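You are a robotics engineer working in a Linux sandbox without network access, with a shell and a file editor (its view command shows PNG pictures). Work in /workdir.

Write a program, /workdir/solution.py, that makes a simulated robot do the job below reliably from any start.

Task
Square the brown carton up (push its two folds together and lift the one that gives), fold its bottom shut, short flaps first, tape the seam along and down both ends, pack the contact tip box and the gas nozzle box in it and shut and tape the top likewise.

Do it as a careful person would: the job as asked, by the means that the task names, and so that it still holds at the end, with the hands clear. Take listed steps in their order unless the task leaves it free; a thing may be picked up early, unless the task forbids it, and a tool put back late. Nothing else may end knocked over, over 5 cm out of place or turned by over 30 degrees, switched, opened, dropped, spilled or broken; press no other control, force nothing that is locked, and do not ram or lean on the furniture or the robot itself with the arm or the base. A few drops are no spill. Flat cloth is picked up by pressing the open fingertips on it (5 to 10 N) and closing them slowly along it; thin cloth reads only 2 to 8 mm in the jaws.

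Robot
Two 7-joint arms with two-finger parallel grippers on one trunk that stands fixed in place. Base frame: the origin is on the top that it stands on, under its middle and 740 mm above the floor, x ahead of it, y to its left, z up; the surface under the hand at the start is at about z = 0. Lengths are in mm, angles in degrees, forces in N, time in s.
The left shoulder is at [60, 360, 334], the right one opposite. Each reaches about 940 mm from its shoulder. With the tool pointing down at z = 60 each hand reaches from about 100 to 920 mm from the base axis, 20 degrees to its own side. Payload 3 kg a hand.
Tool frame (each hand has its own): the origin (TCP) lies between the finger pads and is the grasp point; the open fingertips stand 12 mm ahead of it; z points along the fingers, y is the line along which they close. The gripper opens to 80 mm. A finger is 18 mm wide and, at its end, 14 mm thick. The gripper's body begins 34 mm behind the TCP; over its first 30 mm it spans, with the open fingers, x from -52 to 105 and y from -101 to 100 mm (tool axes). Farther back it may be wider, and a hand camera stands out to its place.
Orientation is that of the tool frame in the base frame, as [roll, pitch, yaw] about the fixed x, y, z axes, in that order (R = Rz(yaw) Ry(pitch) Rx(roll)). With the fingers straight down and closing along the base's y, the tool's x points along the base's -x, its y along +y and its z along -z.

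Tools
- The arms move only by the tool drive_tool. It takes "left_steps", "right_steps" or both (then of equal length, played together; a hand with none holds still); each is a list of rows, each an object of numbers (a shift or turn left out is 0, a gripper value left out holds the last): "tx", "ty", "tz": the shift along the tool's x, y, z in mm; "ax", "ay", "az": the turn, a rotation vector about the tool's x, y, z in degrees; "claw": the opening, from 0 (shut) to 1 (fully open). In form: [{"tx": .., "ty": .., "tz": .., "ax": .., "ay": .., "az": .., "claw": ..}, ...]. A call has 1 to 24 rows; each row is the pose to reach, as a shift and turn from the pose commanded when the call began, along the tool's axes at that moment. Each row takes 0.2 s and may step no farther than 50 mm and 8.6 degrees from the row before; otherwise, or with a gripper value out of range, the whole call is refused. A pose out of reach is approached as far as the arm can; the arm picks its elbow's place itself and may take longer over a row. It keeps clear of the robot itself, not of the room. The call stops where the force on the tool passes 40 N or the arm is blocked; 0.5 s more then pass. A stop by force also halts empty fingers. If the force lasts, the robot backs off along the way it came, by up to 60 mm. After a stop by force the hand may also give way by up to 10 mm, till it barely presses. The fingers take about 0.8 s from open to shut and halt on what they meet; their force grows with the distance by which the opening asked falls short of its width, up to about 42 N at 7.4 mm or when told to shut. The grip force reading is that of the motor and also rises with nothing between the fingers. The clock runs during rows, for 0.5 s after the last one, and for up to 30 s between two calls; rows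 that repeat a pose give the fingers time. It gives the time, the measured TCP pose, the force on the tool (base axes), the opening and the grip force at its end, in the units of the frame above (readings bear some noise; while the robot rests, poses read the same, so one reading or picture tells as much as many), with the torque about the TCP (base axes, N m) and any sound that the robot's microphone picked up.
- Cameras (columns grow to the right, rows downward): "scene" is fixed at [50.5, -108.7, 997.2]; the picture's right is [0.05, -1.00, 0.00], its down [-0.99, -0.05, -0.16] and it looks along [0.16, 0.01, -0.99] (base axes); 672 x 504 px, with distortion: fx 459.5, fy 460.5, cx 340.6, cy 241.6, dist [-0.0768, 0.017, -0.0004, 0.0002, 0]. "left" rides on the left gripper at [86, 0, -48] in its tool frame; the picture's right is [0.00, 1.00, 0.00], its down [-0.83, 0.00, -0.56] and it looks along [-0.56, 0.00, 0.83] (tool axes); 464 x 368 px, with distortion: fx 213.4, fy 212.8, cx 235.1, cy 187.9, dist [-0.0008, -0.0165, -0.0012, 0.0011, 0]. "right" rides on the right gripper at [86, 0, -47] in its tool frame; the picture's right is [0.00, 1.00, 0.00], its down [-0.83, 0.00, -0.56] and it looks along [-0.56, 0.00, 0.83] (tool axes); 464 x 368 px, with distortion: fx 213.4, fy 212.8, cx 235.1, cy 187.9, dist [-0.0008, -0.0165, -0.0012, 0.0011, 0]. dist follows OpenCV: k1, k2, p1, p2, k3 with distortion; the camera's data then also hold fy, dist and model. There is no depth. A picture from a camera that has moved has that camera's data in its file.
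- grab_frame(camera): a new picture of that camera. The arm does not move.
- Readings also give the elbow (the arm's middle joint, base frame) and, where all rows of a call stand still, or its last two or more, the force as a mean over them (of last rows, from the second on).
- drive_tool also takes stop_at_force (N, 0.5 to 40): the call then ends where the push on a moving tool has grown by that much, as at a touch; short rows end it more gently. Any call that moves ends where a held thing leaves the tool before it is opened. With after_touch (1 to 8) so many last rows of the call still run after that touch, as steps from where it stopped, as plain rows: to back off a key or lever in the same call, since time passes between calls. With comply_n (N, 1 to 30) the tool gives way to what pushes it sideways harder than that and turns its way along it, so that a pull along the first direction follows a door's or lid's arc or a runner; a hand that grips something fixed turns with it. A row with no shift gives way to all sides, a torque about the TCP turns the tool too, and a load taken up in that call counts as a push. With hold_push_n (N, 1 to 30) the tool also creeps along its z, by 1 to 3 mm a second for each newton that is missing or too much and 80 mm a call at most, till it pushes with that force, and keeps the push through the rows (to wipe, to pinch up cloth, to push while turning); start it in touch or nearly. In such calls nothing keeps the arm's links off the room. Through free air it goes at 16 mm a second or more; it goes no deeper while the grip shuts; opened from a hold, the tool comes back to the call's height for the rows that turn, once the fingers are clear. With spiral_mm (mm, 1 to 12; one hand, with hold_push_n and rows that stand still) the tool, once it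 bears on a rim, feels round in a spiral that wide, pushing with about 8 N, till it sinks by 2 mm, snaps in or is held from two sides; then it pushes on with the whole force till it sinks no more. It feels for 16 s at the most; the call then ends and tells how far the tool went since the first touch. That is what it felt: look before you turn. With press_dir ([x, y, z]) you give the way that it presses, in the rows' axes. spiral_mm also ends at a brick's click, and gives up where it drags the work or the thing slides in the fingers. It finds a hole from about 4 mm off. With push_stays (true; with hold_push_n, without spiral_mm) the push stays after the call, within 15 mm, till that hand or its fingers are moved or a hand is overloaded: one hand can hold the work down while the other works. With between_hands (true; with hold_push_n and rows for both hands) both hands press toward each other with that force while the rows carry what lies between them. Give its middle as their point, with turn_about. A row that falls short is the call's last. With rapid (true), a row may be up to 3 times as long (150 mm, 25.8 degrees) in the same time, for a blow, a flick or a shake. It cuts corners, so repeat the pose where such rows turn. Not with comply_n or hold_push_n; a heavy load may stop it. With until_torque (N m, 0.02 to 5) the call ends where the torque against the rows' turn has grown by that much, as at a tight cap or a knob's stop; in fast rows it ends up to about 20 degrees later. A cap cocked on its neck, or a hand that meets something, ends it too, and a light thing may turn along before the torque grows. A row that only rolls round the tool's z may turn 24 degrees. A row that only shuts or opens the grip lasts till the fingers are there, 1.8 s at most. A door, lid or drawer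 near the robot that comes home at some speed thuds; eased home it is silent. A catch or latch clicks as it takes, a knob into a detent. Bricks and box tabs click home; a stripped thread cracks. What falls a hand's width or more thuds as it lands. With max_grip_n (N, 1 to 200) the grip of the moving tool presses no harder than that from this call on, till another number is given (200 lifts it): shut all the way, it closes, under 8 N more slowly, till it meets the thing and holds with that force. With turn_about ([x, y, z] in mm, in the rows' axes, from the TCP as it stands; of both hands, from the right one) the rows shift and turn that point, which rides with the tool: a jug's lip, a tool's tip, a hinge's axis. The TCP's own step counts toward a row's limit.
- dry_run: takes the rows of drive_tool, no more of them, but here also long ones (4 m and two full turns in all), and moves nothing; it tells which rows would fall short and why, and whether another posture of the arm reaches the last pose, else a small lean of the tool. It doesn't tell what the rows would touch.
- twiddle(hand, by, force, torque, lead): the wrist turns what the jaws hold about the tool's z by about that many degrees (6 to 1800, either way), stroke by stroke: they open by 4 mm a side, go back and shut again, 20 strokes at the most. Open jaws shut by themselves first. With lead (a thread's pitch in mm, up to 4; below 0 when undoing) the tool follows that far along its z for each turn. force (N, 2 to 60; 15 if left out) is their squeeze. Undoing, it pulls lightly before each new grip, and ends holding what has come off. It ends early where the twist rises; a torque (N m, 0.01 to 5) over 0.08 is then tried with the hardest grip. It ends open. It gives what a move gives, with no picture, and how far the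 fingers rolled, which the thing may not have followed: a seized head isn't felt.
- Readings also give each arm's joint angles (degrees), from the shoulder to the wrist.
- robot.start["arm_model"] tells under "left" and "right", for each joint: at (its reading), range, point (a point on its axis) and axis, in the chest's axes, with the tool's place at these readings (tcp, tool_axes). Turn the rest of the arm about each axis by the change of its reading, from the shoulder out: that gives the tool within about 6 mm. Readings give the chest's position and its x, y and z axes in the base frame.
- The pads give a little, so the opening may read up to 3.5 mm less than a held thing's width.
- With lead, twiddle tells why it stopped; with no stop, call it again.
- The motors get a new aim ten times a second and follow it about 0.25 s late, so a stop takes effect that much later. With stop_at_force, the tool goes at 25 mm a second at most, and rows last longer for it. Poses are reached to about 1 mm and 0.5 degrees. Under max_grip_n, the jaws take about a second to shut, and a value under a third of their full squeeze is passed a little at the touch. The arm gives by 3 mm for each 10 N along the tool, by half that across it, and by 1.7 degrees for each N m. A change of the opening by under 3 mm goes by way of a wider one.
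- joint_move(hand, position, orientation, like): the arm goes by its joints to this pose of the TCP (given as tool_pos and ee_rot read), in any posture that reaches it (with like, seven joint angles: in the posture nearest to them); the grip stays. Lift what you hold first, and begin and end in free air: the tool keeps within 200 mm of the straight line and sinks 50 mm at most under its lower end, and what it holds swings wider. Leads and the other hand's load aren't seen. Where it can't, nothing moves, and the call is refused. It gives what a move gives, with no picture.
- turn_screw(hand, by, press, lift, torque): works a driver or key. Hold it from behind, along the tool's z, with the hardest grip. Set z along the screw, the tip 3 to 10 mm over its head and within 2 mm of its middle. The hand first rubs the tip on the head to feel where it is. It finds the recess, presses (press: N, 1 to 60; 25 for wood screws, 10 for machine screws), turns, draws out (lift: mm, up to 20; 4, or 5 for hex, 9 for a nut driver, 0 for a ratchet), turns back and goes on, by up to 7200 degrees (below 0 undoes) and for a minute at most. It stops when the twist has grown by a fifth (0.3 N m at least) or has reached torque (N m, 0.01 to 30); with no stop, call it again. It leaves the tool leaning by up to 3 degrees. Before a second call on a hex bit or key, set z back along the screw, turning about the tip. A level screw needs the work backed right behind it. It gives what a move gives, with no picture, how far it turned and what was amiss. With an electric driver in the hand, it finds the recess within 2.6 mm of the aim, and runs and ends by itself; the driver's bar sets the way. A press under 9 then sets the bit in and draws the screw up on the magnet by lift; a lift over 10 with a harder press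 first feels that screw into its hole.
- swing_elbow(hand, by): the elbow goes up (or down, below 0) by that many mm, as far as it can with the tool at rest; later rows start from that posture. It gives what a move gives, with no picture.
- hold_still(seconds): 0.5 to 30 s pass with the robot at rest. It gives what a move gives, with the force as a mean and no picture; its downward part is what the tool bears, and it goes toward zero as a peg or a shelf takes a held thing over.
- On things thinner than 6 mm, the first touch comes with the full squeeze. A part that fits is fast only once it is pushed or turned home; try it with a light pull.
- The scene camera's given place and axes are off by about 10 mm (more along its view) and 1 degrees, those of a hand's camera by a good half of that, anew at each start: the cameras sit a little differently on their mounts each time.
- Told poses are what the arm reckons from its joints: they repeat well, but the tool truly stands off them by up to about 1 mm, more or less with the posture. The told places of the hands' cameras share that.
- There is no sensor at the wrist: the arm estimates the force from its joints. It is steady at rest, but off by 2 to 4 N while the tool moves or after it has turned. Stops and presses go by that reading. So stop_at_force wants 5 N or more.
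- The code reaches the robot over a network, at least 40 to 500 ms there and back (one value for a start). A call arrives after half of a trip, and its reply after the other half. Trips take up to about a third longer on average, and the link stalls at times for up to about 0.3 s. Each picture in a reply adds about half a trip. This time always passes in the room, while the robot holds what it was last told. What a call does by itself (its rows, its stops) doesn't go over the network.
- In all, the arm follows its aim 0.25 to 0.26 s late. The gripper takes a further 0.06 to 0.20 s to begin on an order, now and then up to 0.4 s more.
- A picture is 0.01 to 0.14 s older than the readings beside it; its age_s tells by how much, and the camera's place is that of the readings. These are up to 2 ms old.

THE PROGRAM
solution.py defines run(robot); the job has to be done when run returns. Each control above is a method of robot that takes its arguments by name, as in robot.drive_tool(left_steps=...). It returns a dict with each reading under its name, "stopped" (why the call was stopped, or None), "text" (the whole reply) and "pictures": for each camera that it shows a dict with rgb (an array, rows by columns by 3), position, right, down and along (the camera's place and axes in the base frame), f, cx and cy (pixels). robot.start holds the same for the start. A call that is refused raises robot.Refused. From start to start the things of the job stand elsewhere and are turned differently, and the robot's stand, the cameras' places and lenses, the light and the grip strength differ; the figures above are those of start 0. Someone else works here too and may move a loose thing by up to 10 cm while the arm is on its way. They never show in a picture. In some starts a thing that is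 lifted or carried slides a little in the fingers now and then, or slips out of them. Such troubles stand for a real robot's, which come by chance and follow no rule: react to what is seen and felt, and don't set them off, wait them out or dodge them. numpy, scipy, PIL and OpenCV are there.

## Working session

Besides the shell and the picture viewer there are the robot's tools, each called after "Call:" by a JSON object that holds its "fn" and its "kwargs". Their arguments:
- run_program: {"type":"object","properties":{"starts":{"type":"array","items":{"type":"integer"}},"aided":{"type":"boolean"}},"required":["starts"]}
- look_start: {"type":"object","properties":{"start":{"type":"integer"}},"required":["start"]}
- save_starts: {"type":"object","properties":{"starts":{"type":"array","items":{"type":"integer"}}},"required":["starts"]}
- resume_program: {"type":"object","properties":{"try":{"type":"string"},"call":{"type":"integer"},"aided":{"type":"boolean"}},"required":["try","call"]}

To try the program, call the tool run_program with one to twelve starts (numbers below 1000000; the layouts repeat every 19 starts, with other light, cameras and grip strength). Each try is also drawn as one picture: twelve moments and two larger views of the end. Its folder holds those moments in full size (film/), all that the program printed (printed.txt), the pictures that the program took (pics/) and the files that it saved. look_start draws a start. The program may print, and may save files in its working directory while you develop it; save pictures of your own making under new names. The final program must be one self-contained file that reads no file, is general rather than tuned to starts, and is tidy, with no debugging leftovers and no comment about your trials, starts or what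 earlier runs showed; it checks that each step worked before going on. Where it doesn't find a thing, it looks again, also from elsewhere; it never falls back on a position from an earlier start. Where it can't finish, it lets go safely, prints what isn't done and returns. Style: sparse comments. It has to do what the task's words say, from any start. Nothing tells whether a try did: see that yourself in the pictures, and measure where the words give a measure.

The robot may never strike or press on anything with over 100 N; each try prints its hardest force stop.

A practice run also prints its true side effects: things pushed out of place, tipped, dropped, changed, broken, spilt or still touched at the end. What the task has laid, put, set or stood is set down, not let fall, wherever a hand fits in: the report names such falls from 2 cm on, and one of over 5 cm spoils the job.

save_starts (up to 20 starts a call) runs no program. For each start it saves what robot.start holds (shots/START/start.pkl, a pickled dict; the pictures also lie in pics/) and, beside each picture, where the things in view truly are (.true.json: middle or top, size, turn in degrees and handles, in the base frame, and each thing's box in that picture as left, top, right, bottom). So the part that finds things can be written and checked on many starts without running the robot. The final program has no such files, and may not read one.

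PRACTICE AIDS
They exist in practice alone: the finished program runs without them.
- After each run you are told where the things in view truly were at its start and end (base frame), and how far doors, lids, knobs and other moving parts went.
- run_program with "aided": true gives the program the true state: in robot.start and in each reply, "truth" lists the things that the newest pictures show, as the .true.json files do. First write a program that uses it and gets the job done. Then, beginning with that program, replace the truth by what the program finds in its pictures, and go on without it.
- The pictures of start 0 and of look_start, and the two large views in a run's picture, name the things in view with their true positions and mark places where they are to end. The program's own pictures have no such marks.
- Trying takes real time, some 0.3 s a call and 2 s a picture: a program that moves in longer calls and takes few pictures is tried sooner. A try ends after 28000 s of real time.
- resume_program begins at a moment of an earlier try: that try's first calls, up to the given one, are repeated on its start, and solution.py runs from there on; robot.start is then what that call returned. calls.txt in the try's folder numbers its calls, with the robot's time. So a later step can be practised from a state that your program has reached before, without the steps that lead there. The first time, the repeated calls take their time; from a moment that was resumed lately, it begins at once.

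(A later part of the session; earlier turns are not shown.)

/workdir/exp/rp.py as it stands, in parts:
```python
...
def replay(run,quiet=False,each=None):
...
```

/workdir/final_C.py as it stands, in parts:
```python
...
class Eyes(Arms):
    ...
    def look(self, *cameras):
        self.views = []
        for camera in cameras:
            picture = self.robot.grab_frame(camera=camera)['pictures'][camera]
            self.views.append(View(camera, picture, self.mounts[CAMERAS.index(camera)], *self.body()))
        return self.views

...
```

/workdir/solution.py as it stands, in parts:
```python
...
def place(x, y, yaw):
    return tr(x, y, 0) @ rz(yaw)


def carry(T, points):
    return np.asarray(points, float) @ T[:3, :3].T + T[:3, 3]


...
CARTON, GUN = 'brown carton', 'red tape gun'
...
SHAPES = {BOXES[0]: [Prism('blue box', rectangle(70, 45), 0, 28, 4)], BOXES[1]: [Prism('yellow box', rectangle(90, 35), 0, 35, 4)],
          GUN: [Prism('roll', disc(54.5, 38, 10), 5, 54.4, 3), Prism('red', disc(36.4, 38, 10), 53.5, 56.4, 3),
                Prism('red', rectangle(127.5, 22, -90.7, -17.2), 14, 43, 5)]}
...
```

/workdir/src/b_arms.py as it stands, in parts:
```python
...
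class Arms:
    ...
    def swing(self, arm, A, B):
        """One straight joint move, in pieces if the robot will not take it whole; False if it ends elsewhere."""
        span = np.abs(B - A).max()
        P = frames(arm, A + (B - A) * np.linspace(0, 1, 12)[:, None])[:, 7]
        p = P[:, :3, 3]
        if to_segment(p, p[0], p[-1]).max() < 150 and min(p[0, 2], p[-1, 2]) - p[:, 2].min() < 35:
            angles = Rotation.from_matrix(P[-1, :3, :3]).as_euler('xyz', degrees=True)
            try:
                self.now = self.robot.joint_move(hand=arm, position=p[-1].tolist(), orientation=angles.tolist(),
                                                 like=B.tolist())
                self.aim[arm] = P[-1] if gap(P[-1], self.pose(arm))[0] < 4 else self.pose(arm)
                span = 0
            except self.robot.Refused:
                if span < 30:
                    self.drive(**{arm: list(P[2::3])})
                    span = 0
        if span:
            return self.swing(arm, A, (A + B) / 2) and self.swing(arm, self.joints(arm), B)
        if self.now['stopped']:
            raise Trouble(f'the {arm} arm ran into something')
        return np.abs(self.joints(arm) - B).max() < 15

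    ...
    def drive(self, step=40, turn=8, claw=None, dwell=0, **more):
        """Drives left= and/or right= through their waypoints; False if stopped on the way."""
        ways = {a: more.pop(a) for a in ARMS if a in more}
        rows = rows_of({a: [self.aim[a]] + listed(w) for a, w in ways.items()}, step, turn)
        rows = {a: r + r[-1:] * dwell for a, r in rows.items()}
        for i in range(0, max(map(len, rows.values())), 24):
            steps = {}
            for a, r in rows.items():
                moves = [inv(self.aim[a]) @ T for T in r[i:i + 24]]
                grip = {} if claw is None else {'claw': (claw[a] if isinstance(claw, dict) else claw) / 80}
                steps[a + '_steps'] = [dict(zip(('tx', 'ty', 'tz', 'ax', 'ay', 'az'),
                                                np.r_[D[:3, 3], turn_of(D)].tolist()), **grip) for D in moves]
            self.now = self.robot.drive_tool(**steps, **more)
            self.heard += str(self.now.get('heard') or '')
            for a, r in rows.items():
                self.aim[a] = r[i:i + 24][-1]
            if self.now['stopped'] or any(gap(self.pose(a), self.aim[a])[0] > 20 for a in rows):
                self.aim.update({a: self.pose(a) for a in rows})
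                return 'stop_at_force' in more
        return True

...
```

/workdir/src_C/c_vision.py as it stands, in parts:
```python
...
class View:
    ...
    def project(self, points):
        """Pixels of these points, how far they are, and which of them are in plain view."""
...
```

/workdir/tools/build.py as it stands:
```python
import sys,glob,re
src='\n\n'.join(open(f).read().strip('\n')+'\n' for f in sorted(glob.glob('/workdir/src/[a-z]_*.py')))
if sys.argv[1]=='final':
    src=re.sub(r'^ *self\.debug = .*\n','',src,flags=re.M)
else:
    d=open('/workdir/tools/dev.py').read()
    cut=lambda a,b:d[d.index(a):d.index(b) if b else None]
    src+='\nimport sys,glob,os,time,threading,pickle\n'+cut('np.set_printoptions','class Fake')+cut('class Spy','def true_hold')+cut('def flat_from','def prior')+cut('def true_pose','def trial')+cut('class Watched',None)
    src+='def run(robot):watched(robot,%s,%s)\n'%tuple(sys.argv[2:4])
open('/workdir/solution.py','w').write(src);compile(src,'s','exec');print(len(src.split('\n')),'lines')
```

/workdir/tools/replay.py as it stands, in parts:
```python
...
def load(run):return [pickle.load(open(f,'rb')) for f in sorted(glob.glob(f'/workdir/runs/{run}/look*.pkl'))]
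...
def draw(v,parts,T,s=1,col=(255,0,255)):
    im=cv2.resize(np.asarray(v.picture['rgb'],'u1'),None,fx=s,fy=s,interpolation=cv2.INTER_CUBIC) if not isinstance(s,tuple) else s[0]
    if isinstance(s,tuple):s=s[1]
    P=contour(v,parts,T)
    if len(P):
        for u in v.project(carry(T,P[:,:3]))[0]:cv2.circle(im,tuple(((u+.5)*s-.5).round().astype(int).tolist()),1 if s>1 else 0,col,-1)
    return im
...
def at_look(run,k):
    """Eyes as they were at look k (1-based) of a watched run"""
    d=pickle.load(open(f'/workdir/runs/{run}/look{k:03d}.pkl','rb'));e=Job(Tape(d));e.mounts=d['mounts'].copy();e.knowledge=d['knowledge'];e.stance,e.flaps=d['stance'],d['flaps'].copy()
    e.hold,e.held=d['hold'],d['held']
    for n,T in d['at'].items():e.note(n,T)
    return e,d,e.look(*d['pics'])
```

```bash
cd /workdir; awk '$2>420 && $2<760' runs/052_start448/calls.txt | tr '\n' ';' | sed 's/ s / /g; s/drive_tool/d/g; s/joint_move/J/g; s/grab_frame/G/g'; echo; python3 - <<'E'
import json,glob
for f in sorted(glob.glob('/workdir/runs/052_start448/pics/*_left.json')):
    k=int(f.split('/')[-1][:3])
    if 255<k<480:j=json.load(open(f));print(k,[round(x) for x in j['position']],[round(x,2) for x in j['along']],end='; ')
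E
echo; cat runs/052_start510/calls.txt | tr '\n' ';' | sed 's/ s / /g; s/drive_tool/d/g; s/joint_move/J/g; s/grab_frame/G/g'; ls runs/052_start510/pics | grep png | tr '\n' ' '
```

```text
242 420.7 J;243 423.1 J;244 424.6 J;245 424.9 G;246 426.8 d;247 428.9 d;248 431.1 d;249 432.6 d;250 434.0 d;251 436.1 d;252 436.4 G;253 436.7 G;254 438.3 d;255 439.5 J;256 439.7 G;257 441.6 d;258 443.8 d;259 445.9 d;260 447.4 d;261 448.8 d;262 449.0 G;263 455.5 J;264 457.9 J;265 461.7 J;266 463.1 J;267 465.9 J;268 468.2 J;269 469.9 J;270 470.1 G;271 470.6 G;272 472.2 d;273 473.9 d;274 475.6 d;275 477.2 d;276 478.5 d;277 480.2 d;278 481.2 d;279 482.2 d;280 483.1 d;281 484.1 d;282 487.4 d;283 492.0 d;284 493.3 d;285 495.1 d;286 499.5 d;287 500.8 d;288 502.4 d;289 502.6 G;290 508.3 d;291 513.9 d;292 516.3 d;293 518.5 d;294 526.0 J;295 528.1 J;296 531.0 J;297 533.2 J;298 535.2 J;299 536.6 J;300 538.0 J;301 541.6 J;302 541.8 G;303 543.4 J;304 543.6 G;305 545.5 d;306 547.2 d;307 549.2 d;308 550.7 d;309 552.1 d;310 553.7 J;311 556.0 J;312 558.2 J;313 559.2 d;314 562.1 J;315 562.3 G;316 562.7 G;317 563.1 G;318 567.2 J;319 568.1 d;320 570.2 J;321 571.6 d;322 573.5 d;323 575.1 d;324 577.2 d;325 579.4 d;326 580.3 d;327 582.3 J;328 583.2 d;329 586.1 J;330 586.4 G;331 586.9 G;332 587.3 G;333 590.5 J;334 594.4 J;335 595.8 d;336 597.6 J;337 597.9 G;338 598.7 G;339 599.1 G;340 599.9 G;341 600.3 G;342 600.7 G;343 603.3 d;344 606.7 J;345 607.6 d;346 610.9 J;347 611.2 G;348 611.6 G;349 612.0 G;350 616.5 J;351 619.8 J;352 621.3 d;353 624.0 J;354 626.3 J;355 627.8 J;356 628.1 G;357 630.0 d;358 632.1 d;359 634.1 d;360 635.4 d;361 636.8 d;362 637.0 G;363 639.7 d;364 639.9 G;365 641.6 J;366 641.9 G;367 643.5 d;368 645.2 d;369 647.3 d;370 648.9 d;371 650.3 d;372 653.0 J;373 654.0 d;374 656.8 J;375 657.1 G;376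 657.5 G;377 657.9 G;378 661.2 J;379 664.1 J;380 666.9 J;381 668.3 d;382 670.1 J;383 670.4 G;384 672.1 d;385 674.3 d;386 676.4 d;387 677.8 d;388 679.1 d;389 679.4 G;390 688.1 J;391 689.5 J;392 692.8 J;393 695.8 J;394 696.1 G;395 696.5 G;396 698.1 d;397 699.9 d;398 701.4 d;399 703.0 d;400 704.3 d;401 706.1 d;402 707.0 d;403 708.0 d;404 708.9 d;405 709.9 d;406 713.2 d;407 716.2 d;408 718.6 d;409 722.0 J;410 724.1 d;411 724.4 G;412 724.8 G;413 725.1 G;414 727.3 d;415 729.3 J;416 730.7 d;417 734.0 J;418 734.2 G;419 734.6 G;420 735.0 G;421 737.2 d;422 740.8 J;423 742.0 J;424 743.0 d;425 745.2 J;426 747.7 J;427 747.9 G;428 748.4 G;429 748.7 G;430 751.0 d;431 753.0 J;432 755.6 J;433 758.1 J;434 759.1 d;
265 [446, 404, 372] [-0.35, -0.6, -0.72]; 276 [271, 506, 166] [0.16, 0.01, -0.99]; 284 [243, 505, 172] [0.16, 0.01, -0.99]; 288 [276, 522, 166] [0.16, 0.01, -0.99]; 294 [249, 521, 172] [0.16, 0.0, -0.99]; 303 [359, 363, 248] [-0.99, 0.01, 0.15]; 323 [365, 218, 308] [-0.99, -0.06, 0.16]; 337 [249, 522, 172] [0.16, -0.0, -0.99]; 339 [245, 520, 172] [0.16, 0.01, -0.99]; 352 [444, 406, 372] [-0.35, -0.6, -0.72]; 367 [444, 403, 372] [-0.35, -0.61, -0.72]; 373 [269, 520, 166] [0.16, 0.01, -0.99]; 374 [270, 520, 166] [0.16, 0.01, -0.99]; 377 [270, 520, 166] [0.16, 0.01, -0.99]; 384 [470, 250, 448] [-0.46, -0.33, -0.83]; 392 [164, 537, 165] [0.16, -0.14, -0.98]; 398 [139, 525, 168] [0.2, -0.11, -0.97]; 400 [151, 528, 274] [0.17, -0.13, -0.98]; 402 [241, 520, 183] [0.24, 0.0, -0.97]; 413 [443, 403, 372] [-0.35, -0.6, -0.72]; 420 [269, 520, 166] [0.16, 0.01, -0.99]; 426 [248, 524, 171] [0.16, 0.01, -0.99]; 433 [365, 358, 247] [-0.99, 0.04, 0.15]; 451 [366, 278, 301] [-0.99, 0.01, 0.16]; 458 [470, 248, 448] [-0.46, -0.32, -0.83]; 467 [317, 241, 504] [0.24, -0.04, -0.97]; 477 [539, 484, 455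] [-0.48, -0.08, -0.87]; 
1 0.9 d;2 3.0 J;3 4.0 d;4 5.8 J;5 6.0 G;6 6.6 G;7 7.0 G;8 8.2 d;9 10.0 J;10 13.1 J;11 16.1 J;12 17.9 J;13 18.9 d;14 20.5 J;15 23.5 J;16 26.6 J;17 28.4 J;18 28.6 G;19 29.1 G;20 29.4 G;21 30.6 d;22 32.9 J;23 33.8 d;24 36.1 J;25 36.4 G;26 36.9 G;27 37.3 G;28 41.8 G;29 42.3 G;30 42.7 G;31 45.5 d;32 46.5 d;33 46.8 G;34 47.3 G;35 47.7 G;36 50.4 d;37 52.7 J;38 54.8 J;39 56.8 J;40 57.7 d;41 60.0 J;42 62.1 J;43 64.0 J;44 64.3 G;45 64.8 G;46 65.2 G;47 68.0 d;48 70.1 J;49 72.8 J;50 75.6 J;51 77.2 J;52 78.1 d;53 80.0 J;54 82.7 J;55 85.3 J;56 87.0 J;57 87.3 G;58 87.8 G;59 88.2 G;60 92.0 J;61 94.9 J;62 97.7 J;63 99.1 J;64 101.1 J;65 103.9 J;66 106.7 J;67 108.1 J;000_left.png 000_right.png 000_scene.png 006_scene.png 007_left.png 008_right.png 022_scene.png 023_left.png 024_right.png 030_scene.png 031_left.png 032_right.png 033_scene.png 034_left.png 035_right.png 038_scene.png 039_left.png 040_right.png 052_scene.png 053_left.png 054_right.png 068_scene.png 069_left.png 070_right.png 
```

View /workdir/runs/052_start448/film.png

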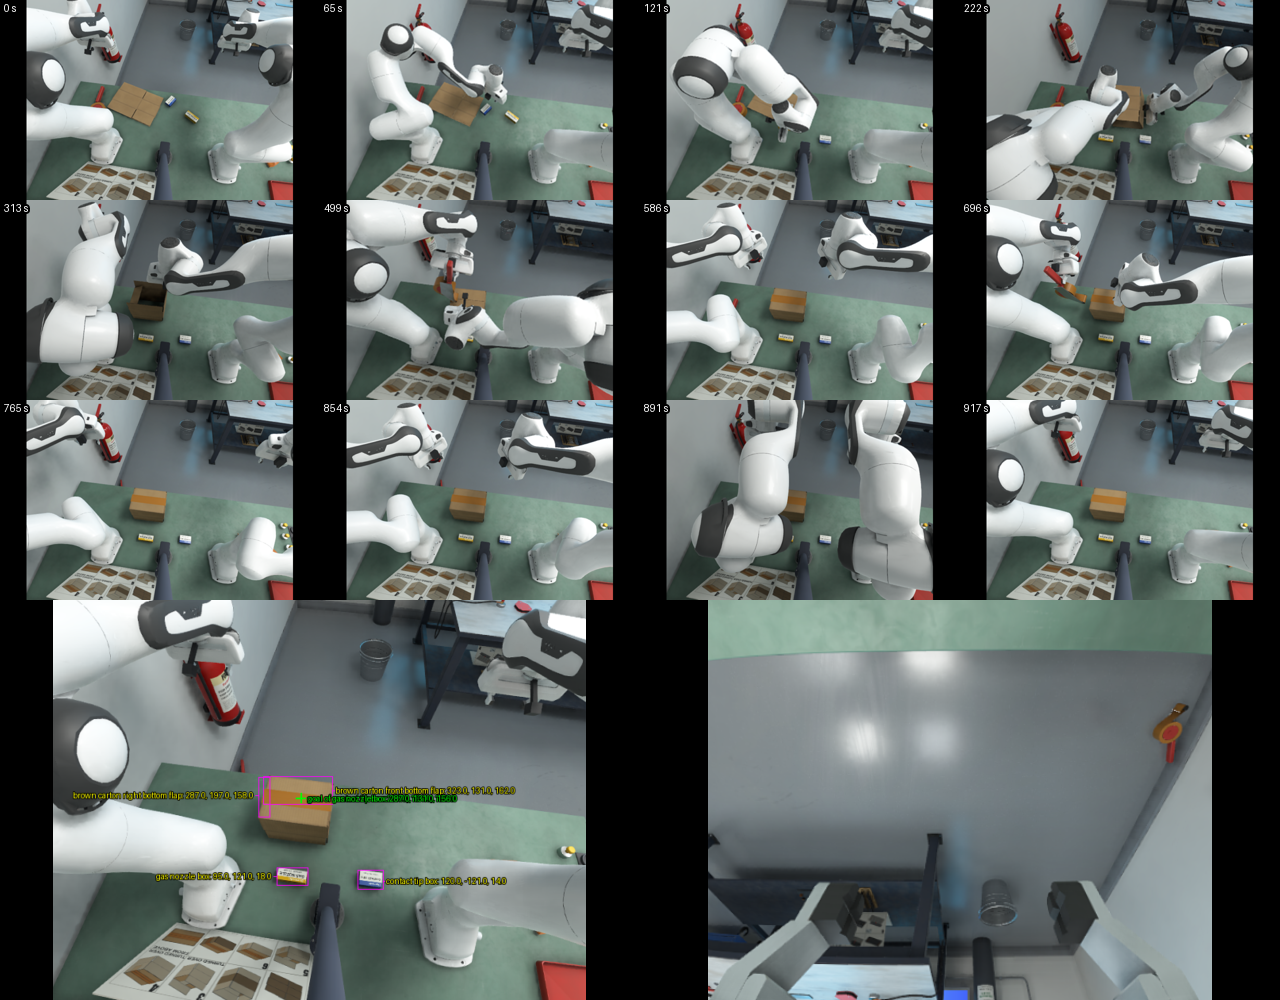

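View /workdir/runs/052_start510/film.png

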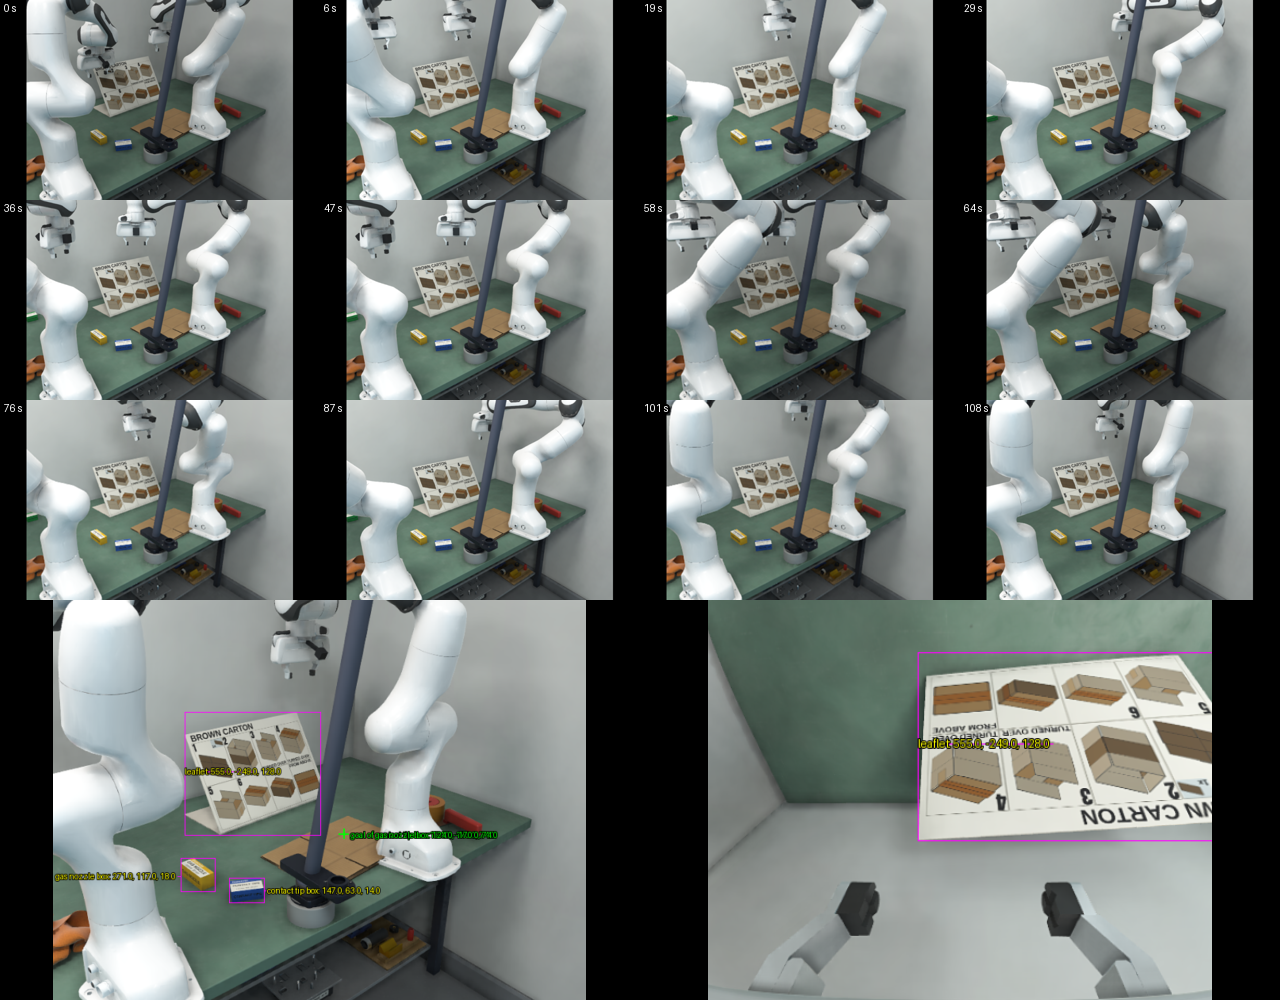

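```bash
cd /workdir && python3 - <<'E'
import cv2,numpy as np,json
d='runs/052_start448/pics/'
names=['284_left','294_left','303_left','323_left','337_left','352_left','373_left','392_left','398_left','400_left','402_left','413_left','426_left','433_left','451_left','458_left']
ims=[]
for n in names:
    im=cv2.resize(cv2.imread(d+n+'.png'),(348,276),interpolation=cv2.INTER_AREA);cv2.putText(im,n,(5,20),0,.6,(0,255,255),2);ims.append(im)
cv2.imwrite('m.png',np.vstack([np.hstack(ims[i:i+4]) for i in range(0,16,4)]))
E
python3 tools/build.py dev 1 400
```

```text
1771 lines
```

View /workdir/m.png

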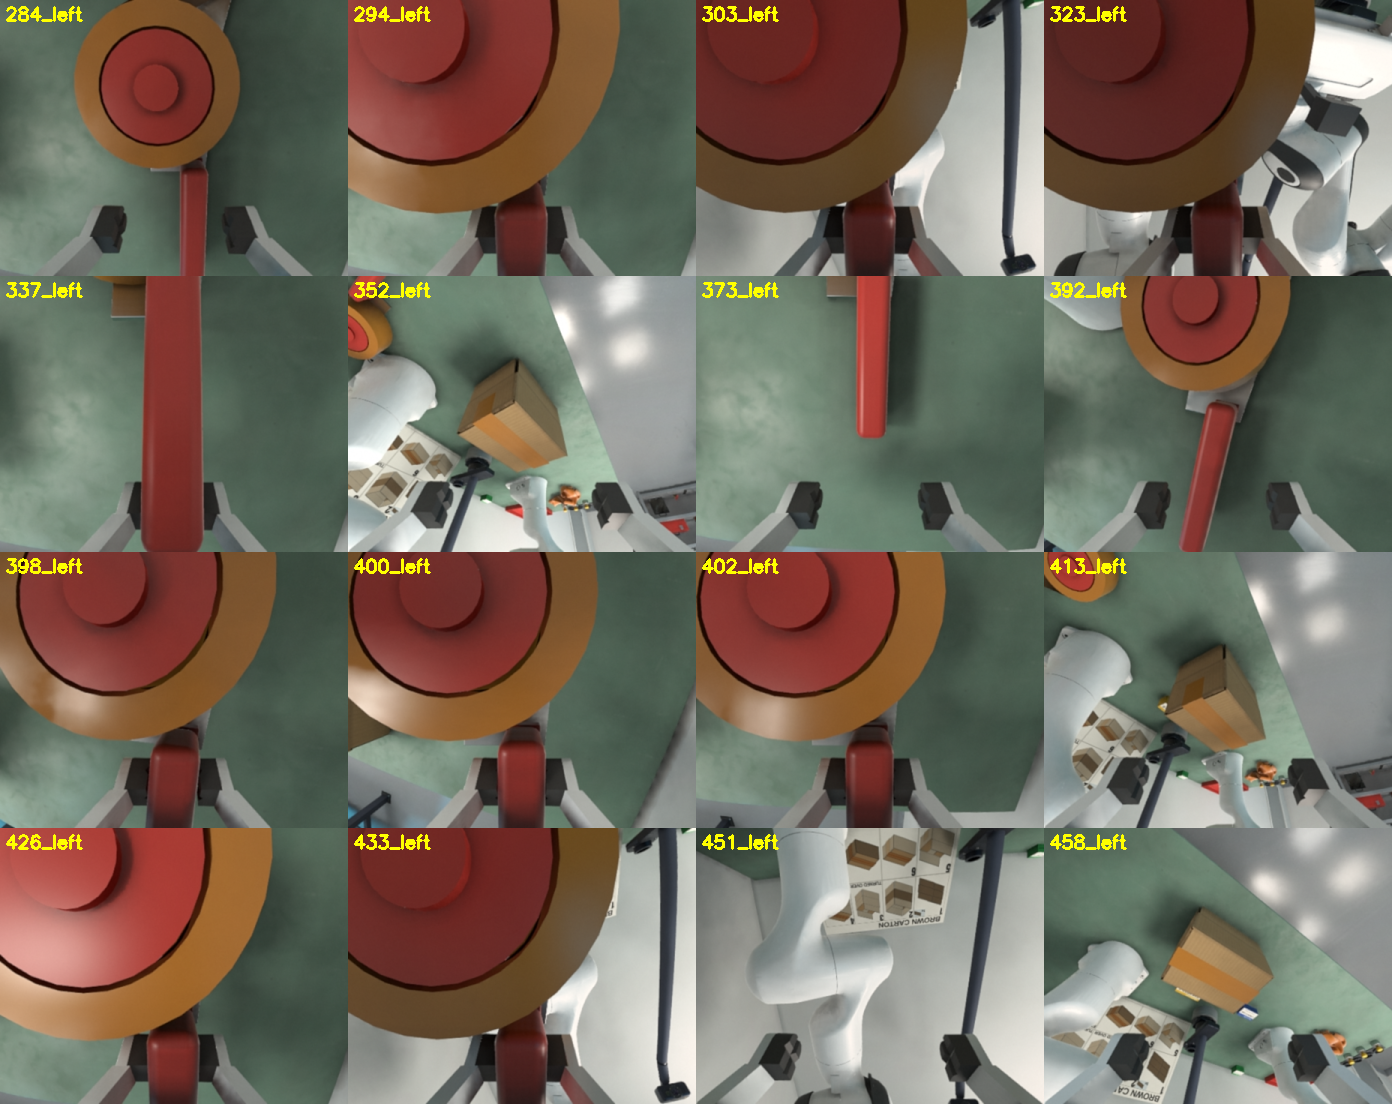

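Call:
{"fn": "run_program", "kwargs": {"starts": [510,1000,1007,1015,1023,1009], "aided": true}}

```text
start 510: the program ran to its end; ended at 73 s after 48 calls; force stops 0; side effects: none; picture: runs/053_start510/film.png
truly, at the start (base frame, mm): contact tip box middle [147.0, 63.0, 14.0], turned -116.0 degrees; brown carton inside top [124.0, -170.0, 74.0], turned -85.0 degrees; gas nozzle box middle [271.0, 117.0, 18.0], turned -178.0 degrees; leaflet middle [555.0, -249.0, 128.0], turned -86.0 degrees; brown carton left top flap middle [238.0, -129.0, 8.0], turned to 0.0 degrees (shut 90.0, open 0.0); brown carton front top flap middle [244.0, -159.0, 2.0], turned to 0.0 degrees (shut 90.0, open 0.0); brown carton back top flap middle [256.0, -298.0, 11.0], turned to 0.0 degrees (shut 90.0, open 0.0); brown carton left wall middle [160.0, -136.0, 8.0], turned to 2.0 degrees (shut 90.0, open 0.0); brown carton back wall middle [175.0, -305.0, 11.0], turned to 178.0 degrees (shut 90.0, open 0.0); drive roller box middle [695.0, 300.0, 16.0], turned -90.0 degrees
truly, at the end (base frame, mm): brown carton middle [163.0, -166.0, 2.0], turned -85.0 degrees; contact tip box middle [147.0, 63.0, 14.0], turned -116.0 degrees; brown carton inside top [124.0, -170.0, 74.0], turned -85.0 degrees; gas nozzle box middle [271.0, 117.0, 18.0], turned -178.0 degrees; leaflet middle [555.0, -249.0, 128.0], turned -86.0 degrees; drive roller box middle [695.0, 300.0, 16.0], turned -90.0 degrees
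truly, parts that move: brown carton left top flap turns from 90 (shut) to 0 (open) degrees: 0 at the start, 0 to 0 on the way, 0 at the end; brown carton front top flap turns from 90 (shut) to 0 (open) degrees: 0 at the start, 0 to 0 on the way, 0 at the end; brown carton back top flap turns from 90 (shut) to 0 (open) degrees: 0 at the start, 0 to 0 on the way, 0 at the end; brown carton left wall turns from 90 (shut) to 0 (open) degrees: 2 at the start, 2 to 2 on the way, 2 at the end; brown carton back wall turns from 90 (shut) to 0 (open) degrees: 178 at the start, 178 to 178 on the way, 178 at the end

start 1000: the program ran to its end; ended at 54 s after 31 calls; force stops 0; side effects: none; picture: runs/053_start1000/film.png
truly, at the start (base frame, mm): contact tip box middle [378.0, -155.0, 14.0], turned 23.0 degrees; brown carton inside top [194.0, 160.0, 74.0], turned 10.0 degrees; gas nozzle box middle [146.0, -80.0, 18.0], turned -98.0 degrees; red tape gun middle [245.0, 475.0, 29.0], turned 180.0 degrees; brown carton right bottom flap middle [367.0, 152.0, 4.0], turned to -0.0 degrees (shut 90.0, open 0.0); brown carton back top flap middle [311.0, 303.0, 11.0], turned to 0.0 degrees (shut 90.0, open 0.0); brown carton back bottom flap middle [338.0, 143.0, 11.0], turned to 0.0 degrees (shut 90.0, open 0.0)
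truly, at the end (base frame, mm): contact tip box middle [378.0, -155.0, 14.0], turned 23.0 degrees; brown carton inside top [194.0, 160.0, 74.0], turned 10.0 degrees; gas nozzle box middle [146.0, -80.0, 18.0], turned -98.0 degrees
truly, parts that move: brown carton right bottom flap turns from 90 (shut) to 0 (open) degrees: -0 at the start, -0 to -0 on the way, -0 at the end; brown carton back top flap turns from 90 (shut) to 0 (open) degrees: 0 at the start, 0 to 0 on the way, 0 at the end; brown carton back bottom flap turns from 90 (shut) to 0 (open) degrees: 0 at the start, 0 to 0 on the way, 0 at the end; brown carton back wall turns from 90 (shut) to 0 (open) degrees: 178 at the start, 178 to 178 on the way, 178 at the end; brown carton right top flap turns from 90 (shut) to 0 (open) degrees: -0 at the start, -0 to -0 on the way, -0 at the end; brown carton front top flap turns from 90 (shut) to 0 (open) degrees: 0 at the start, 0 to 0 on the way, 0 at the end; brown carton front bottom flap turns from 90 (shut) to 0 (open) degrees: 0 at the start, 0 to 0 on the way, 0 at the end; brown carton left wall turns from 90 (shut) to 0 (open) degrees: 2 at the start, 2 to 2 on the way, 2 at the end

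start 1007: the program ran to its end; ended at 58 s after 33 calls; force stops 0; side effects: none; picture: runs/053_start1007/film.png
truly, at the start (base frame, mm): contact tip box middle [228.0, 131.0, 14.0], turned -118.0 degrees; brown carton inside top [127.0, -211.0, 74.0], turned -65.0 degrees; gas nozzle box middle [312.0, 36.0, 18.0], turned 96.0 degrees; leaflet middle [545.0, -143.0, 128.0], turned -84.0 degrees; red tape gun middle [150.0, -508.0, 29.0], turned -9.0 degrees; brown carton right wall middle [235.0, -348.0, 4.0], turned to 2.0 degrees (shut 90.0, open 0.0); brown carton right top flap middle [305.0, -315.0, 4.0], turned to -0.0 degrees (shut 90.0, open 0.0); brown carton right bottom flap middle [165.0, -381.0, 4.0], turned to -0.0 degrees (shut 90.0, open 0.0); brown carton back wall middle [222.0, -321.0, 11.0], turned to 178.0 degrees (shut 90.0, open 0.0); brown carton back top flap middle [296.0, -286.0, 11.0], turned to 0.0 degrees (shut 90.0, open 0.0); brown carton back bottom flap middle [149.0, -356.0, 11.0], turned to 0.0 degrees (shut 90.0, open 0.0)
truly, at the end (base frame, mm): contact tip box middle [228.0, 131.0, 14.0], turned -118.0 degrees; brown carton inside top [127.0, -211.0, 74.0], turned -65.0 degrees; gas nozzle box middle [312.0, 36.0, 18.0], turned 96.0 degrees; leaflet middle [545.0, -143.0, 128.0], turned -84.0 degrees; drive roller box middle [695.0, 400.0, 16.0], turned -90.0 degrees
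truly, parts that move: brown carton right wall turns from 90 (shut) to 0 (open) degrees: 2 at the start, 2 to 2 on the way, 2 at the end; brown carton right top flap turns from 90 (shut) to 0 (open) degrees: -0 at the start, -0 to -0 on the way, -0 at the end; brown carton right bottom flap turns from 90 (shut) to 0 (open) degrees: -0 at the start, -0 to -0 on the way, -0 at the end; brown carton back wall turns from 90 (shut) to 0 (open) degrees: 178 at the start, 178 to 178 on the way, 178 at the end; brown carton back top flap turns from 90 (shut) to 0 (open) degrees: 0 at the start, 0 to 0 on the way, 0 at the end; brown carton back bottom flap turns from 90 (shut) to 0 (open) degrees: 0 at the start, 0 to 0 on the way, 0 at the end; brown carton front top flap turns from 90 (shut) to 0 (open) degrees: 0 at the start, 0 to 0 on the way, 0 at the end; brown carton left top flap turns from 90 (shut) to 0 (open) degrees: 0 at the start, 0 to 0 on the way, 0 at the end

start 1015: the program ran to its end; ended at 68 s after 32 calls; force stops 0; side effects: none; picture: runs/053_start1015/film.png
truly, at the start (base frame, mm): contact tip box middle [357.0, 13.0, 14.0], turned 70.0 degrees; brown carton inside top [59.0, -186.0, 74.0], turned -84.0 degrees; gas nozzle box middle [130.0, 36.0, 18.0], turned 38.0 degrees; leaflet middle [555.0, -158.0, 128.0], turned -104.0 degrees; red tape gun middle [139.0, -520.0, 29.0], turned 3.0 degrees; brown carton back top flap middle [195.0, -312.0, 11.0], turned to 0.0 degrees (shut 90.0, open 0.0)
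truly, at the end (base frame, mm): contact tip box middle [357.0, 13.0, 14.0], turned 70.0 degrees; brown carton inside top [59.0, -186.0, 74.0], turned -84.0 degrees; gas nozzle box middle [130.0, 36.0, 18.0], turned 38.0 degrees; leaflet middle [555.0, -158.0, 128.0], turned -104.0 degrees; drive roller box middle [695.0, 400.0, 16.0], turned -90.0 degrees
truly, parts that move: brown carton back top flap turns from 90 (shut) to 0 (open) degrees: 0 at the start, 0 to 0 on the way, 0 at the end

start 1023: the program ran to its end; ended at 56 s after 33 calls; force stops 0; side effects: none; picture: runs/053_start1023/film.png
truly, at the start (base frame, mm): contact tip box middle [147.0, 63.0, 14.0], turned -116.0 degrees; brown carton inside top [124.0, -170.0, 74.0], turned -85.0 degrees; gas nozzle box middle [271.0, 117.0, 18.0], turned -178.0 degrees; leaflet middle [555.0, -249.0, 128.0], turned -86.0 degrees; brown carton left top flap middle [238.0, -129.0, 8.0], turned to 0.0 degrees (shut 90.0, open 0.0); brown carton front top flap middle [244.0, -159.0, 2.0], turned to 0.0 degrees (shut 90.0, open 0.0); brown carton left wall middle [160.0, -136.0, 8.0], turned to 2.0 degrees (shut 90.0, open 0.0); drive roller box middle [695.0, 300.0, 16.0], turned -90.0 degrees; brown carton back top flap middle [256.0, -298.0, 11.0], turned to 0.0 degrees (shut 90.0, open 0.0)
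truly, at the end (base frame, mm): contact tip box middle [147.0, 63.0, 14.0], turned -116.0 degrees; brown carton inside top [124.0, -170.0, 74.0], turned -85.0 degrees; gas nozzle box middle [271.0, 117.0, 18.0], turned -178.0 degrees; leaflet middle [555.0, -249.0, 128.0], turned -86.0 degrees; drive roller box middle [695.0, 300.0, 16.0], turned -90.0 degrees
truly, parts that move: brown carton left top flap turns from 90 (shut) to 0 (open) degrees: 0 at the start, 0 to 0 on the way, 0 at the end; brown carton front top flap turns from 90 (shut) to 0 (open) degrees: 0 at the start, 0 to 0 on the way, 0 at the end; brown carton left wall turns from 90 (shut) to 0 (open) degrees: 2 at the start, 2 to 2 on the way, 2 at the end; brown carton back top flap turns from 90 (shut) to 0 (open) degrees: 0 at the start, 0 to 0 on the way, 0 at the end; brown carton back wall turns from 90 (shut) to 0 (open) degrees: 178 at the start, 178 to 178 on the way, 178 at the end; brown carton back bottom flap turns from 90 (shut) to 0 (open) degrees: 0 at the start, 0 to 0 on the way, 0 at the end

start 1009: the program ran to its end; ended at 48 s after 31 calls; force stops 0; side effects: none; picture: runs/053_start1009/film.png
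truly, at the start (base frame, mm): brown carton middle [169.0, -126.0, 2.0], turned -92.0 degrees; contact tip box middle [312.0, 47.0, 14.0], turned 60.0 degrees; brown carton inside top [130.0, -124.0, 74.0], turned -92.0 degrees; gas nozzle box middle [349.0, -90.0, 18.0], turned -96.0 degrees; leaflet middle [572.0, -322.0, 128.0], turned -98.0 degrees; brown carton back top flap middle [246.0, -268.0, 11.0], turned to 0.0 degrees (shut 90.0, open 0.0); drive roller box middle [695.0, 300.0, 16.0], turned -90.0 degrees; red tape gun middle [134.0, -580.0, 29.0], turned -11.0 degrees; brown carton back wall middle [164.0, -265.0, 11.0], turned to 178.0 degrees (shut 90.0, open 0.0)
truly, at the end (base frame, mm): brown carton middle [169.0, -126.0, 2.0], turned -92.0 degrees; contact tip box middle [312.0, 47.0, 14.0], turned 60.0 degrees; brown carton inside top [130.0, -124.0, 74.0], turned -92.0 degrees; gas nozzle box middle [349.0, -90.0, 18.0], turned -96.0 degrees; leaflet middle [572.0, -322.0, 128.0], turned -98.0 degrees
truly, parts that move: brown carton back top flap turns from 90 (shut) to 0 (open) degrees: 0 at the start, 0 to 0 on the way, 0 at the end; brown carton back wall turns from 90 (shut) to 0 (open) degrees: 178 at the start, 178 to 178 on the way, 178 at the end; brown carton front top flap turns from 90 (shut) to 0 (open) degrees: 0 at the start, 0 to 0 on the way, 0 at the end; brown carton left top flap turns from 90 (shut) to 0 (open) degrees: 0 at the start, 0 to 0 on the way, 0 at the end; brown carton left wall turns from 90 (shut) to 0 (open) degrees: 2 at the start, 2 to 2 on the way, 2 at the end; brown carton back bottom flap turns from 90 (shut) to 0 (open) degrees: 0 at the start, 0 to 0 on the way, 0 at the end; brown carton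 front bottom flap turns from 90 (shut) to 0 (open) degrees: 0 at the start, 0 to 0 on the way, 0 at the end; brown carton left bottom flap turns from 90 (shut) to 0 (open) degrees: 0 at the start, 0 to 0 on the way, 0 at the end
```

```bash
cd /workdir; cp final_C.py solution.py; for s in 510 1000 1007 1015 1023 1009; do echo "# $s"; grep "see#\|edge\|TROUBLE" runs/053_start$s/log.txt | cut -c1-170; done
```

```text
# 510
   see#3 brown c flat lrslrlr 0.70 0.82 [ 168.3 -236.1] -85.5 err [-0.6  0.3] -0.5 [0. 0. 0. 0.] skew -0
   see#3 red tap  lrslrlr 0.49 0.21 LOST 
   see#4 red tap  slr 0.33 0.41 LOST 
   see#5 red tap  slr 0.33 0.43 LOST 
   see#6 red tap  slr 0.43 0.58 [ 128.5 -563.2] -46.2 
   see#6 contact  lrslrlr 0.63 0.91 [145.   64.4] 63.9 err [-2.   1.4] -0.1
   see#6 gas noz  lrslrlr 0.59 0.98 [269.7 117.9] 2.2 err [-1.3  0.9] 0.2
   edge 736.0 [-350. -824.  736.  828.] {'wall fittings -824.0': array([-550., -824.]), 'wall fittings 828.0': array([-550.,  828.]), 'leaflet': array([ 552., -248.])} [ 
# 1000
   see#3 brown c flat lrslrlr 0.85 0.92 [256.5 211.5] 9.6 err [0.4 0.9] -0.4 [0. 0. 0. 0.] skew -0
   see#3 red tap  lrslrlr 0.72 0.88 [246.8 475.5] 179.8 err [1.8 0.5] -0.2
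   see#3 contact  lrslrlr 0.83 0.96 [ 378.4 -154.4] 23.5 err [0.4 0.6] 0.5
   see#3 gas noz  lrslrlr 0.74 0.98 [144.8 -79.5] 82.2 err [-1.2  0.5] 0.2
   edge 452.0 [-280. -860.  800.  728.] {'wall fittings 728.0': array([872., 728.]), 'back of the bench': array([-305.,    0.])} [ 0.2 -1.5 -1.4  0.2  0.3  1.3 -1.2 -3.5 
# 1007
   see#3 brown c flat lrslrlr 0.80 0.89 [ 193.4 -257.7] -65.1 err [1.5 0.2] -0.1 [0. 0. 0. 0.] skew -0
   see#3 red tap  lrslrlr 0.55 0.83 [ 149.1 -508.2] -8.2 
   see#3 contact  lrslrlr 0.73 0.85 [227.  131.8] 61.5 err [-1.   0.8] -0.5
   see#3 gas noz  lrslrlr 0.64 0.95 [310.9  36. ] 96.3 err [-1.1  0. ] 0.3
   edge 740.0 [-350. -724.  740.  856.] {'wall fittings -724.0': array([-550., -724.]), 'leaflet': array([ 544., -144.])} [ 0.4  0.2 -4.8 -0.6  0.1  1.4 -4.8 -2.1  0.9 -0
# 1015
   see#3 brown c flat lrslrlr 0.62 0.93 [ 104.9 -250.2] -84.4 err [-0.2  1.4] -0.4 [0. 0. 0. 0.] skew -0
   see#3 red tap  lrslrlr 0.57 0.88 [ 137.1 -520.6] 3.4 
   see#3 contact  lrslrlr 0.70 0.86 [357.4  13.3] 70.3 err [0.4 0.3] 0.3
   see#3 gas noz  lrslrlr 0.74 0.92 [128.9  36.4] 38.1 err [-1.1  0.4] 0.1
   edge 740.0 [-350. -728.  740.  856.] {'wall fittings -728.0': array([-550., -728.]), 'leaflet': array([ 556., -160.])} [ 1.7 -0.4 -1.7  0.2  0.1  1.3  2.8  3.   5.8 -0
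# 1023
   see#3 brown c flat lrslrlr 0.74 0.91 [ 169.4 -237.5] -85.4 err [ 0.4 -1.2] -0.4 [0. 0. 0. 0.] skew -0
   see#3 red tap  lrslrlr 0.58 0.89 [ 124.3 -588.6] -10.1 
   see#3 contact  lrslrlr 0.71 0.92 [145.9  62.5] 63.5 err [-1.1 -0.5] -0.5
   see#3 gas noz  lrslrlr 0.79 0.99 [269.9 116.7] 2.4 err [-1.1 -0.3] 0.4
   edge 740.0 [-350. -828.  740.  824.] {'wall fittings -828.0': array([-550., -828.]), 'wall fittings 824.0': array([-550.,  824.]), 'leaflet': array([ 556., -248.])} [-
# 1009
   see#3 brown c flat lrslrlr 0.74 0.88 [ 167.9 -197.7] -92.4 err [ 1.4 -2.4] -0.4 [0. 0. 0. 0.] skew -0
   see#3 red tap  lrslrlr 0.54 0.89 [ 134.  -581.5] -10.9 
   see#3 contact  lrslrlr 0.69 0.91 [312.6  46.1] 59.3 err [ 0.6 -0.9] -0.7
   see#3 gas noz  lrslrlr 0.76 0.92 [349.5 -91.3] 83.8 err [ 0.5 -1.3] -0.2
   edge 740.0 [-350. -832.  740.  828.] {'wall fittings 828.0': array([-550.,  828.]), 'leaflet': array([ 572., -324.])} [ 1.5 -2.9  1.8 -0.9  0.3  1.7 -1.6 -2.7 -3.9 -0.
```

```bash
cd /workdir; sed -n 1,237p src/c_vision.py | grep -n "def \|class " ; sed -n '/^def classify/,/^class Prism/p;/^class View/,/def pose/p' src/c_vision.py | head -90; cat > exp/g5.py <<'E'
exec(open('/workdir/tools/replay.py').read())
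import sys;sys.path.insert(0,'/workdir/tools')
T=place(125,-587,-10);ims=[]
for k in (1,2,3):
    e,d,V=at_look('053_start510',k)
    for v in V:
        if v.camera=='right' or v.camera=='scene' and k==2:
            u=v.project(carry(T,[(0,0,29)]))[0][0].astype(int);im=draw(v,SHAPES[GUN],T)
            c=lambda a:cv2.resize(np.pad(a,((200,200),(200,200),(0,0)))[u[1].clip(-100,500)+110:u[1].clip(-100,500)+290,u[0].clip(-100,700)+110:u[0].clip(-100,700)+290],(330,330))
            m=(np.dstack([v.kinds['red'],v.kinds['roll'],v.kinds['card']])*255).astype('u1')
            ims.append(np.vstack([c(im),c(m)]))
cv2.imwrite('/workdir/m.png',np.hstack(ims)[...,::-1])
E
cd tools && python3 ../exp/g5.py
```

```text
7:def ramp(x, low, high):
11:def colours(rgb):
35:def sample(image, u, mode=cv2.INTER_LINEAR):
41:class View:
44:    def __init__(self, camera, picture, mount, centres, radii):
61:    def pose(self):
64:    def pixels(self, C):
72:    def project(self, points):
81:def rectangle(length, width, x=0, y=0):
85:def disc(radius, x=0, y=0, n=32):
89:class Prism:
92:    def __init__(self, kind, plan, low, high, step=7):
106:    def entry(self, eye, rays):
114:def contour(view, parts, T):
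134:def measure(view, parts, T, points, reach):
158:def fit(views, parts, frame, spread, knowledge=None, reaches=(12, 9, 6, 4, 3, 3)):
201:class Chart:
204:    def __init__(self, views, low, high):
208:    def layer(self, z):
211:    def evidence(self, kind, low, high, unseen=0):
222:    def match(self, terms, yaws, bonus=0):
class View:
    """A picture, with the correction of its camera's mount and the depth at which the robot hides things."""

    def __init__(self, camera, picture, mount, centres, radii):
        self.camera, self.picture, self.mount = camera, picture, mount
        self.told = np.eye(4)
        self.told[:3] = np.transpose([picture[k] for k in ('right', 'down', 'along', 'position')])
        rgb = np.asarray(picture['rgb'], np.float32)
        self.rgb, self.kinds, self.size = cv2.GaussianBlur(rgb, (0, 0), .7), colours(rgb), np.array(rgb.shape[1::-1])
        self.focus = np.array([picture['f'], picture.get('fy', picture['f'])])
        self.middle = np.array([picture['cx'], picture['cy']])
        self.lens = np.array(picture.get('dist', np.zeros(5)), float)
        grid = np.stack(np.meshgrid(*[np.arange(0., n + 6, 6) for n in self.size]), -1)
        rays = np.dstack([(grid - self.middle) / self.focus, np.ones(grid.shape[:2])])
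        C = carry(inv(self.pose()), centres)
        along = rays / np.linalg.norm(rays, axis=2, keepdims=True) @ C.T
        far = (C * C).sum(1)
        hit = (far - along ** 2 < radii ** 2) & (along > 0) & (far > (radii + 15) ** 2)
        self.depth = np.where(hit, along, 1e4).min(2).astype(np.float32)

    def pose(self):
```

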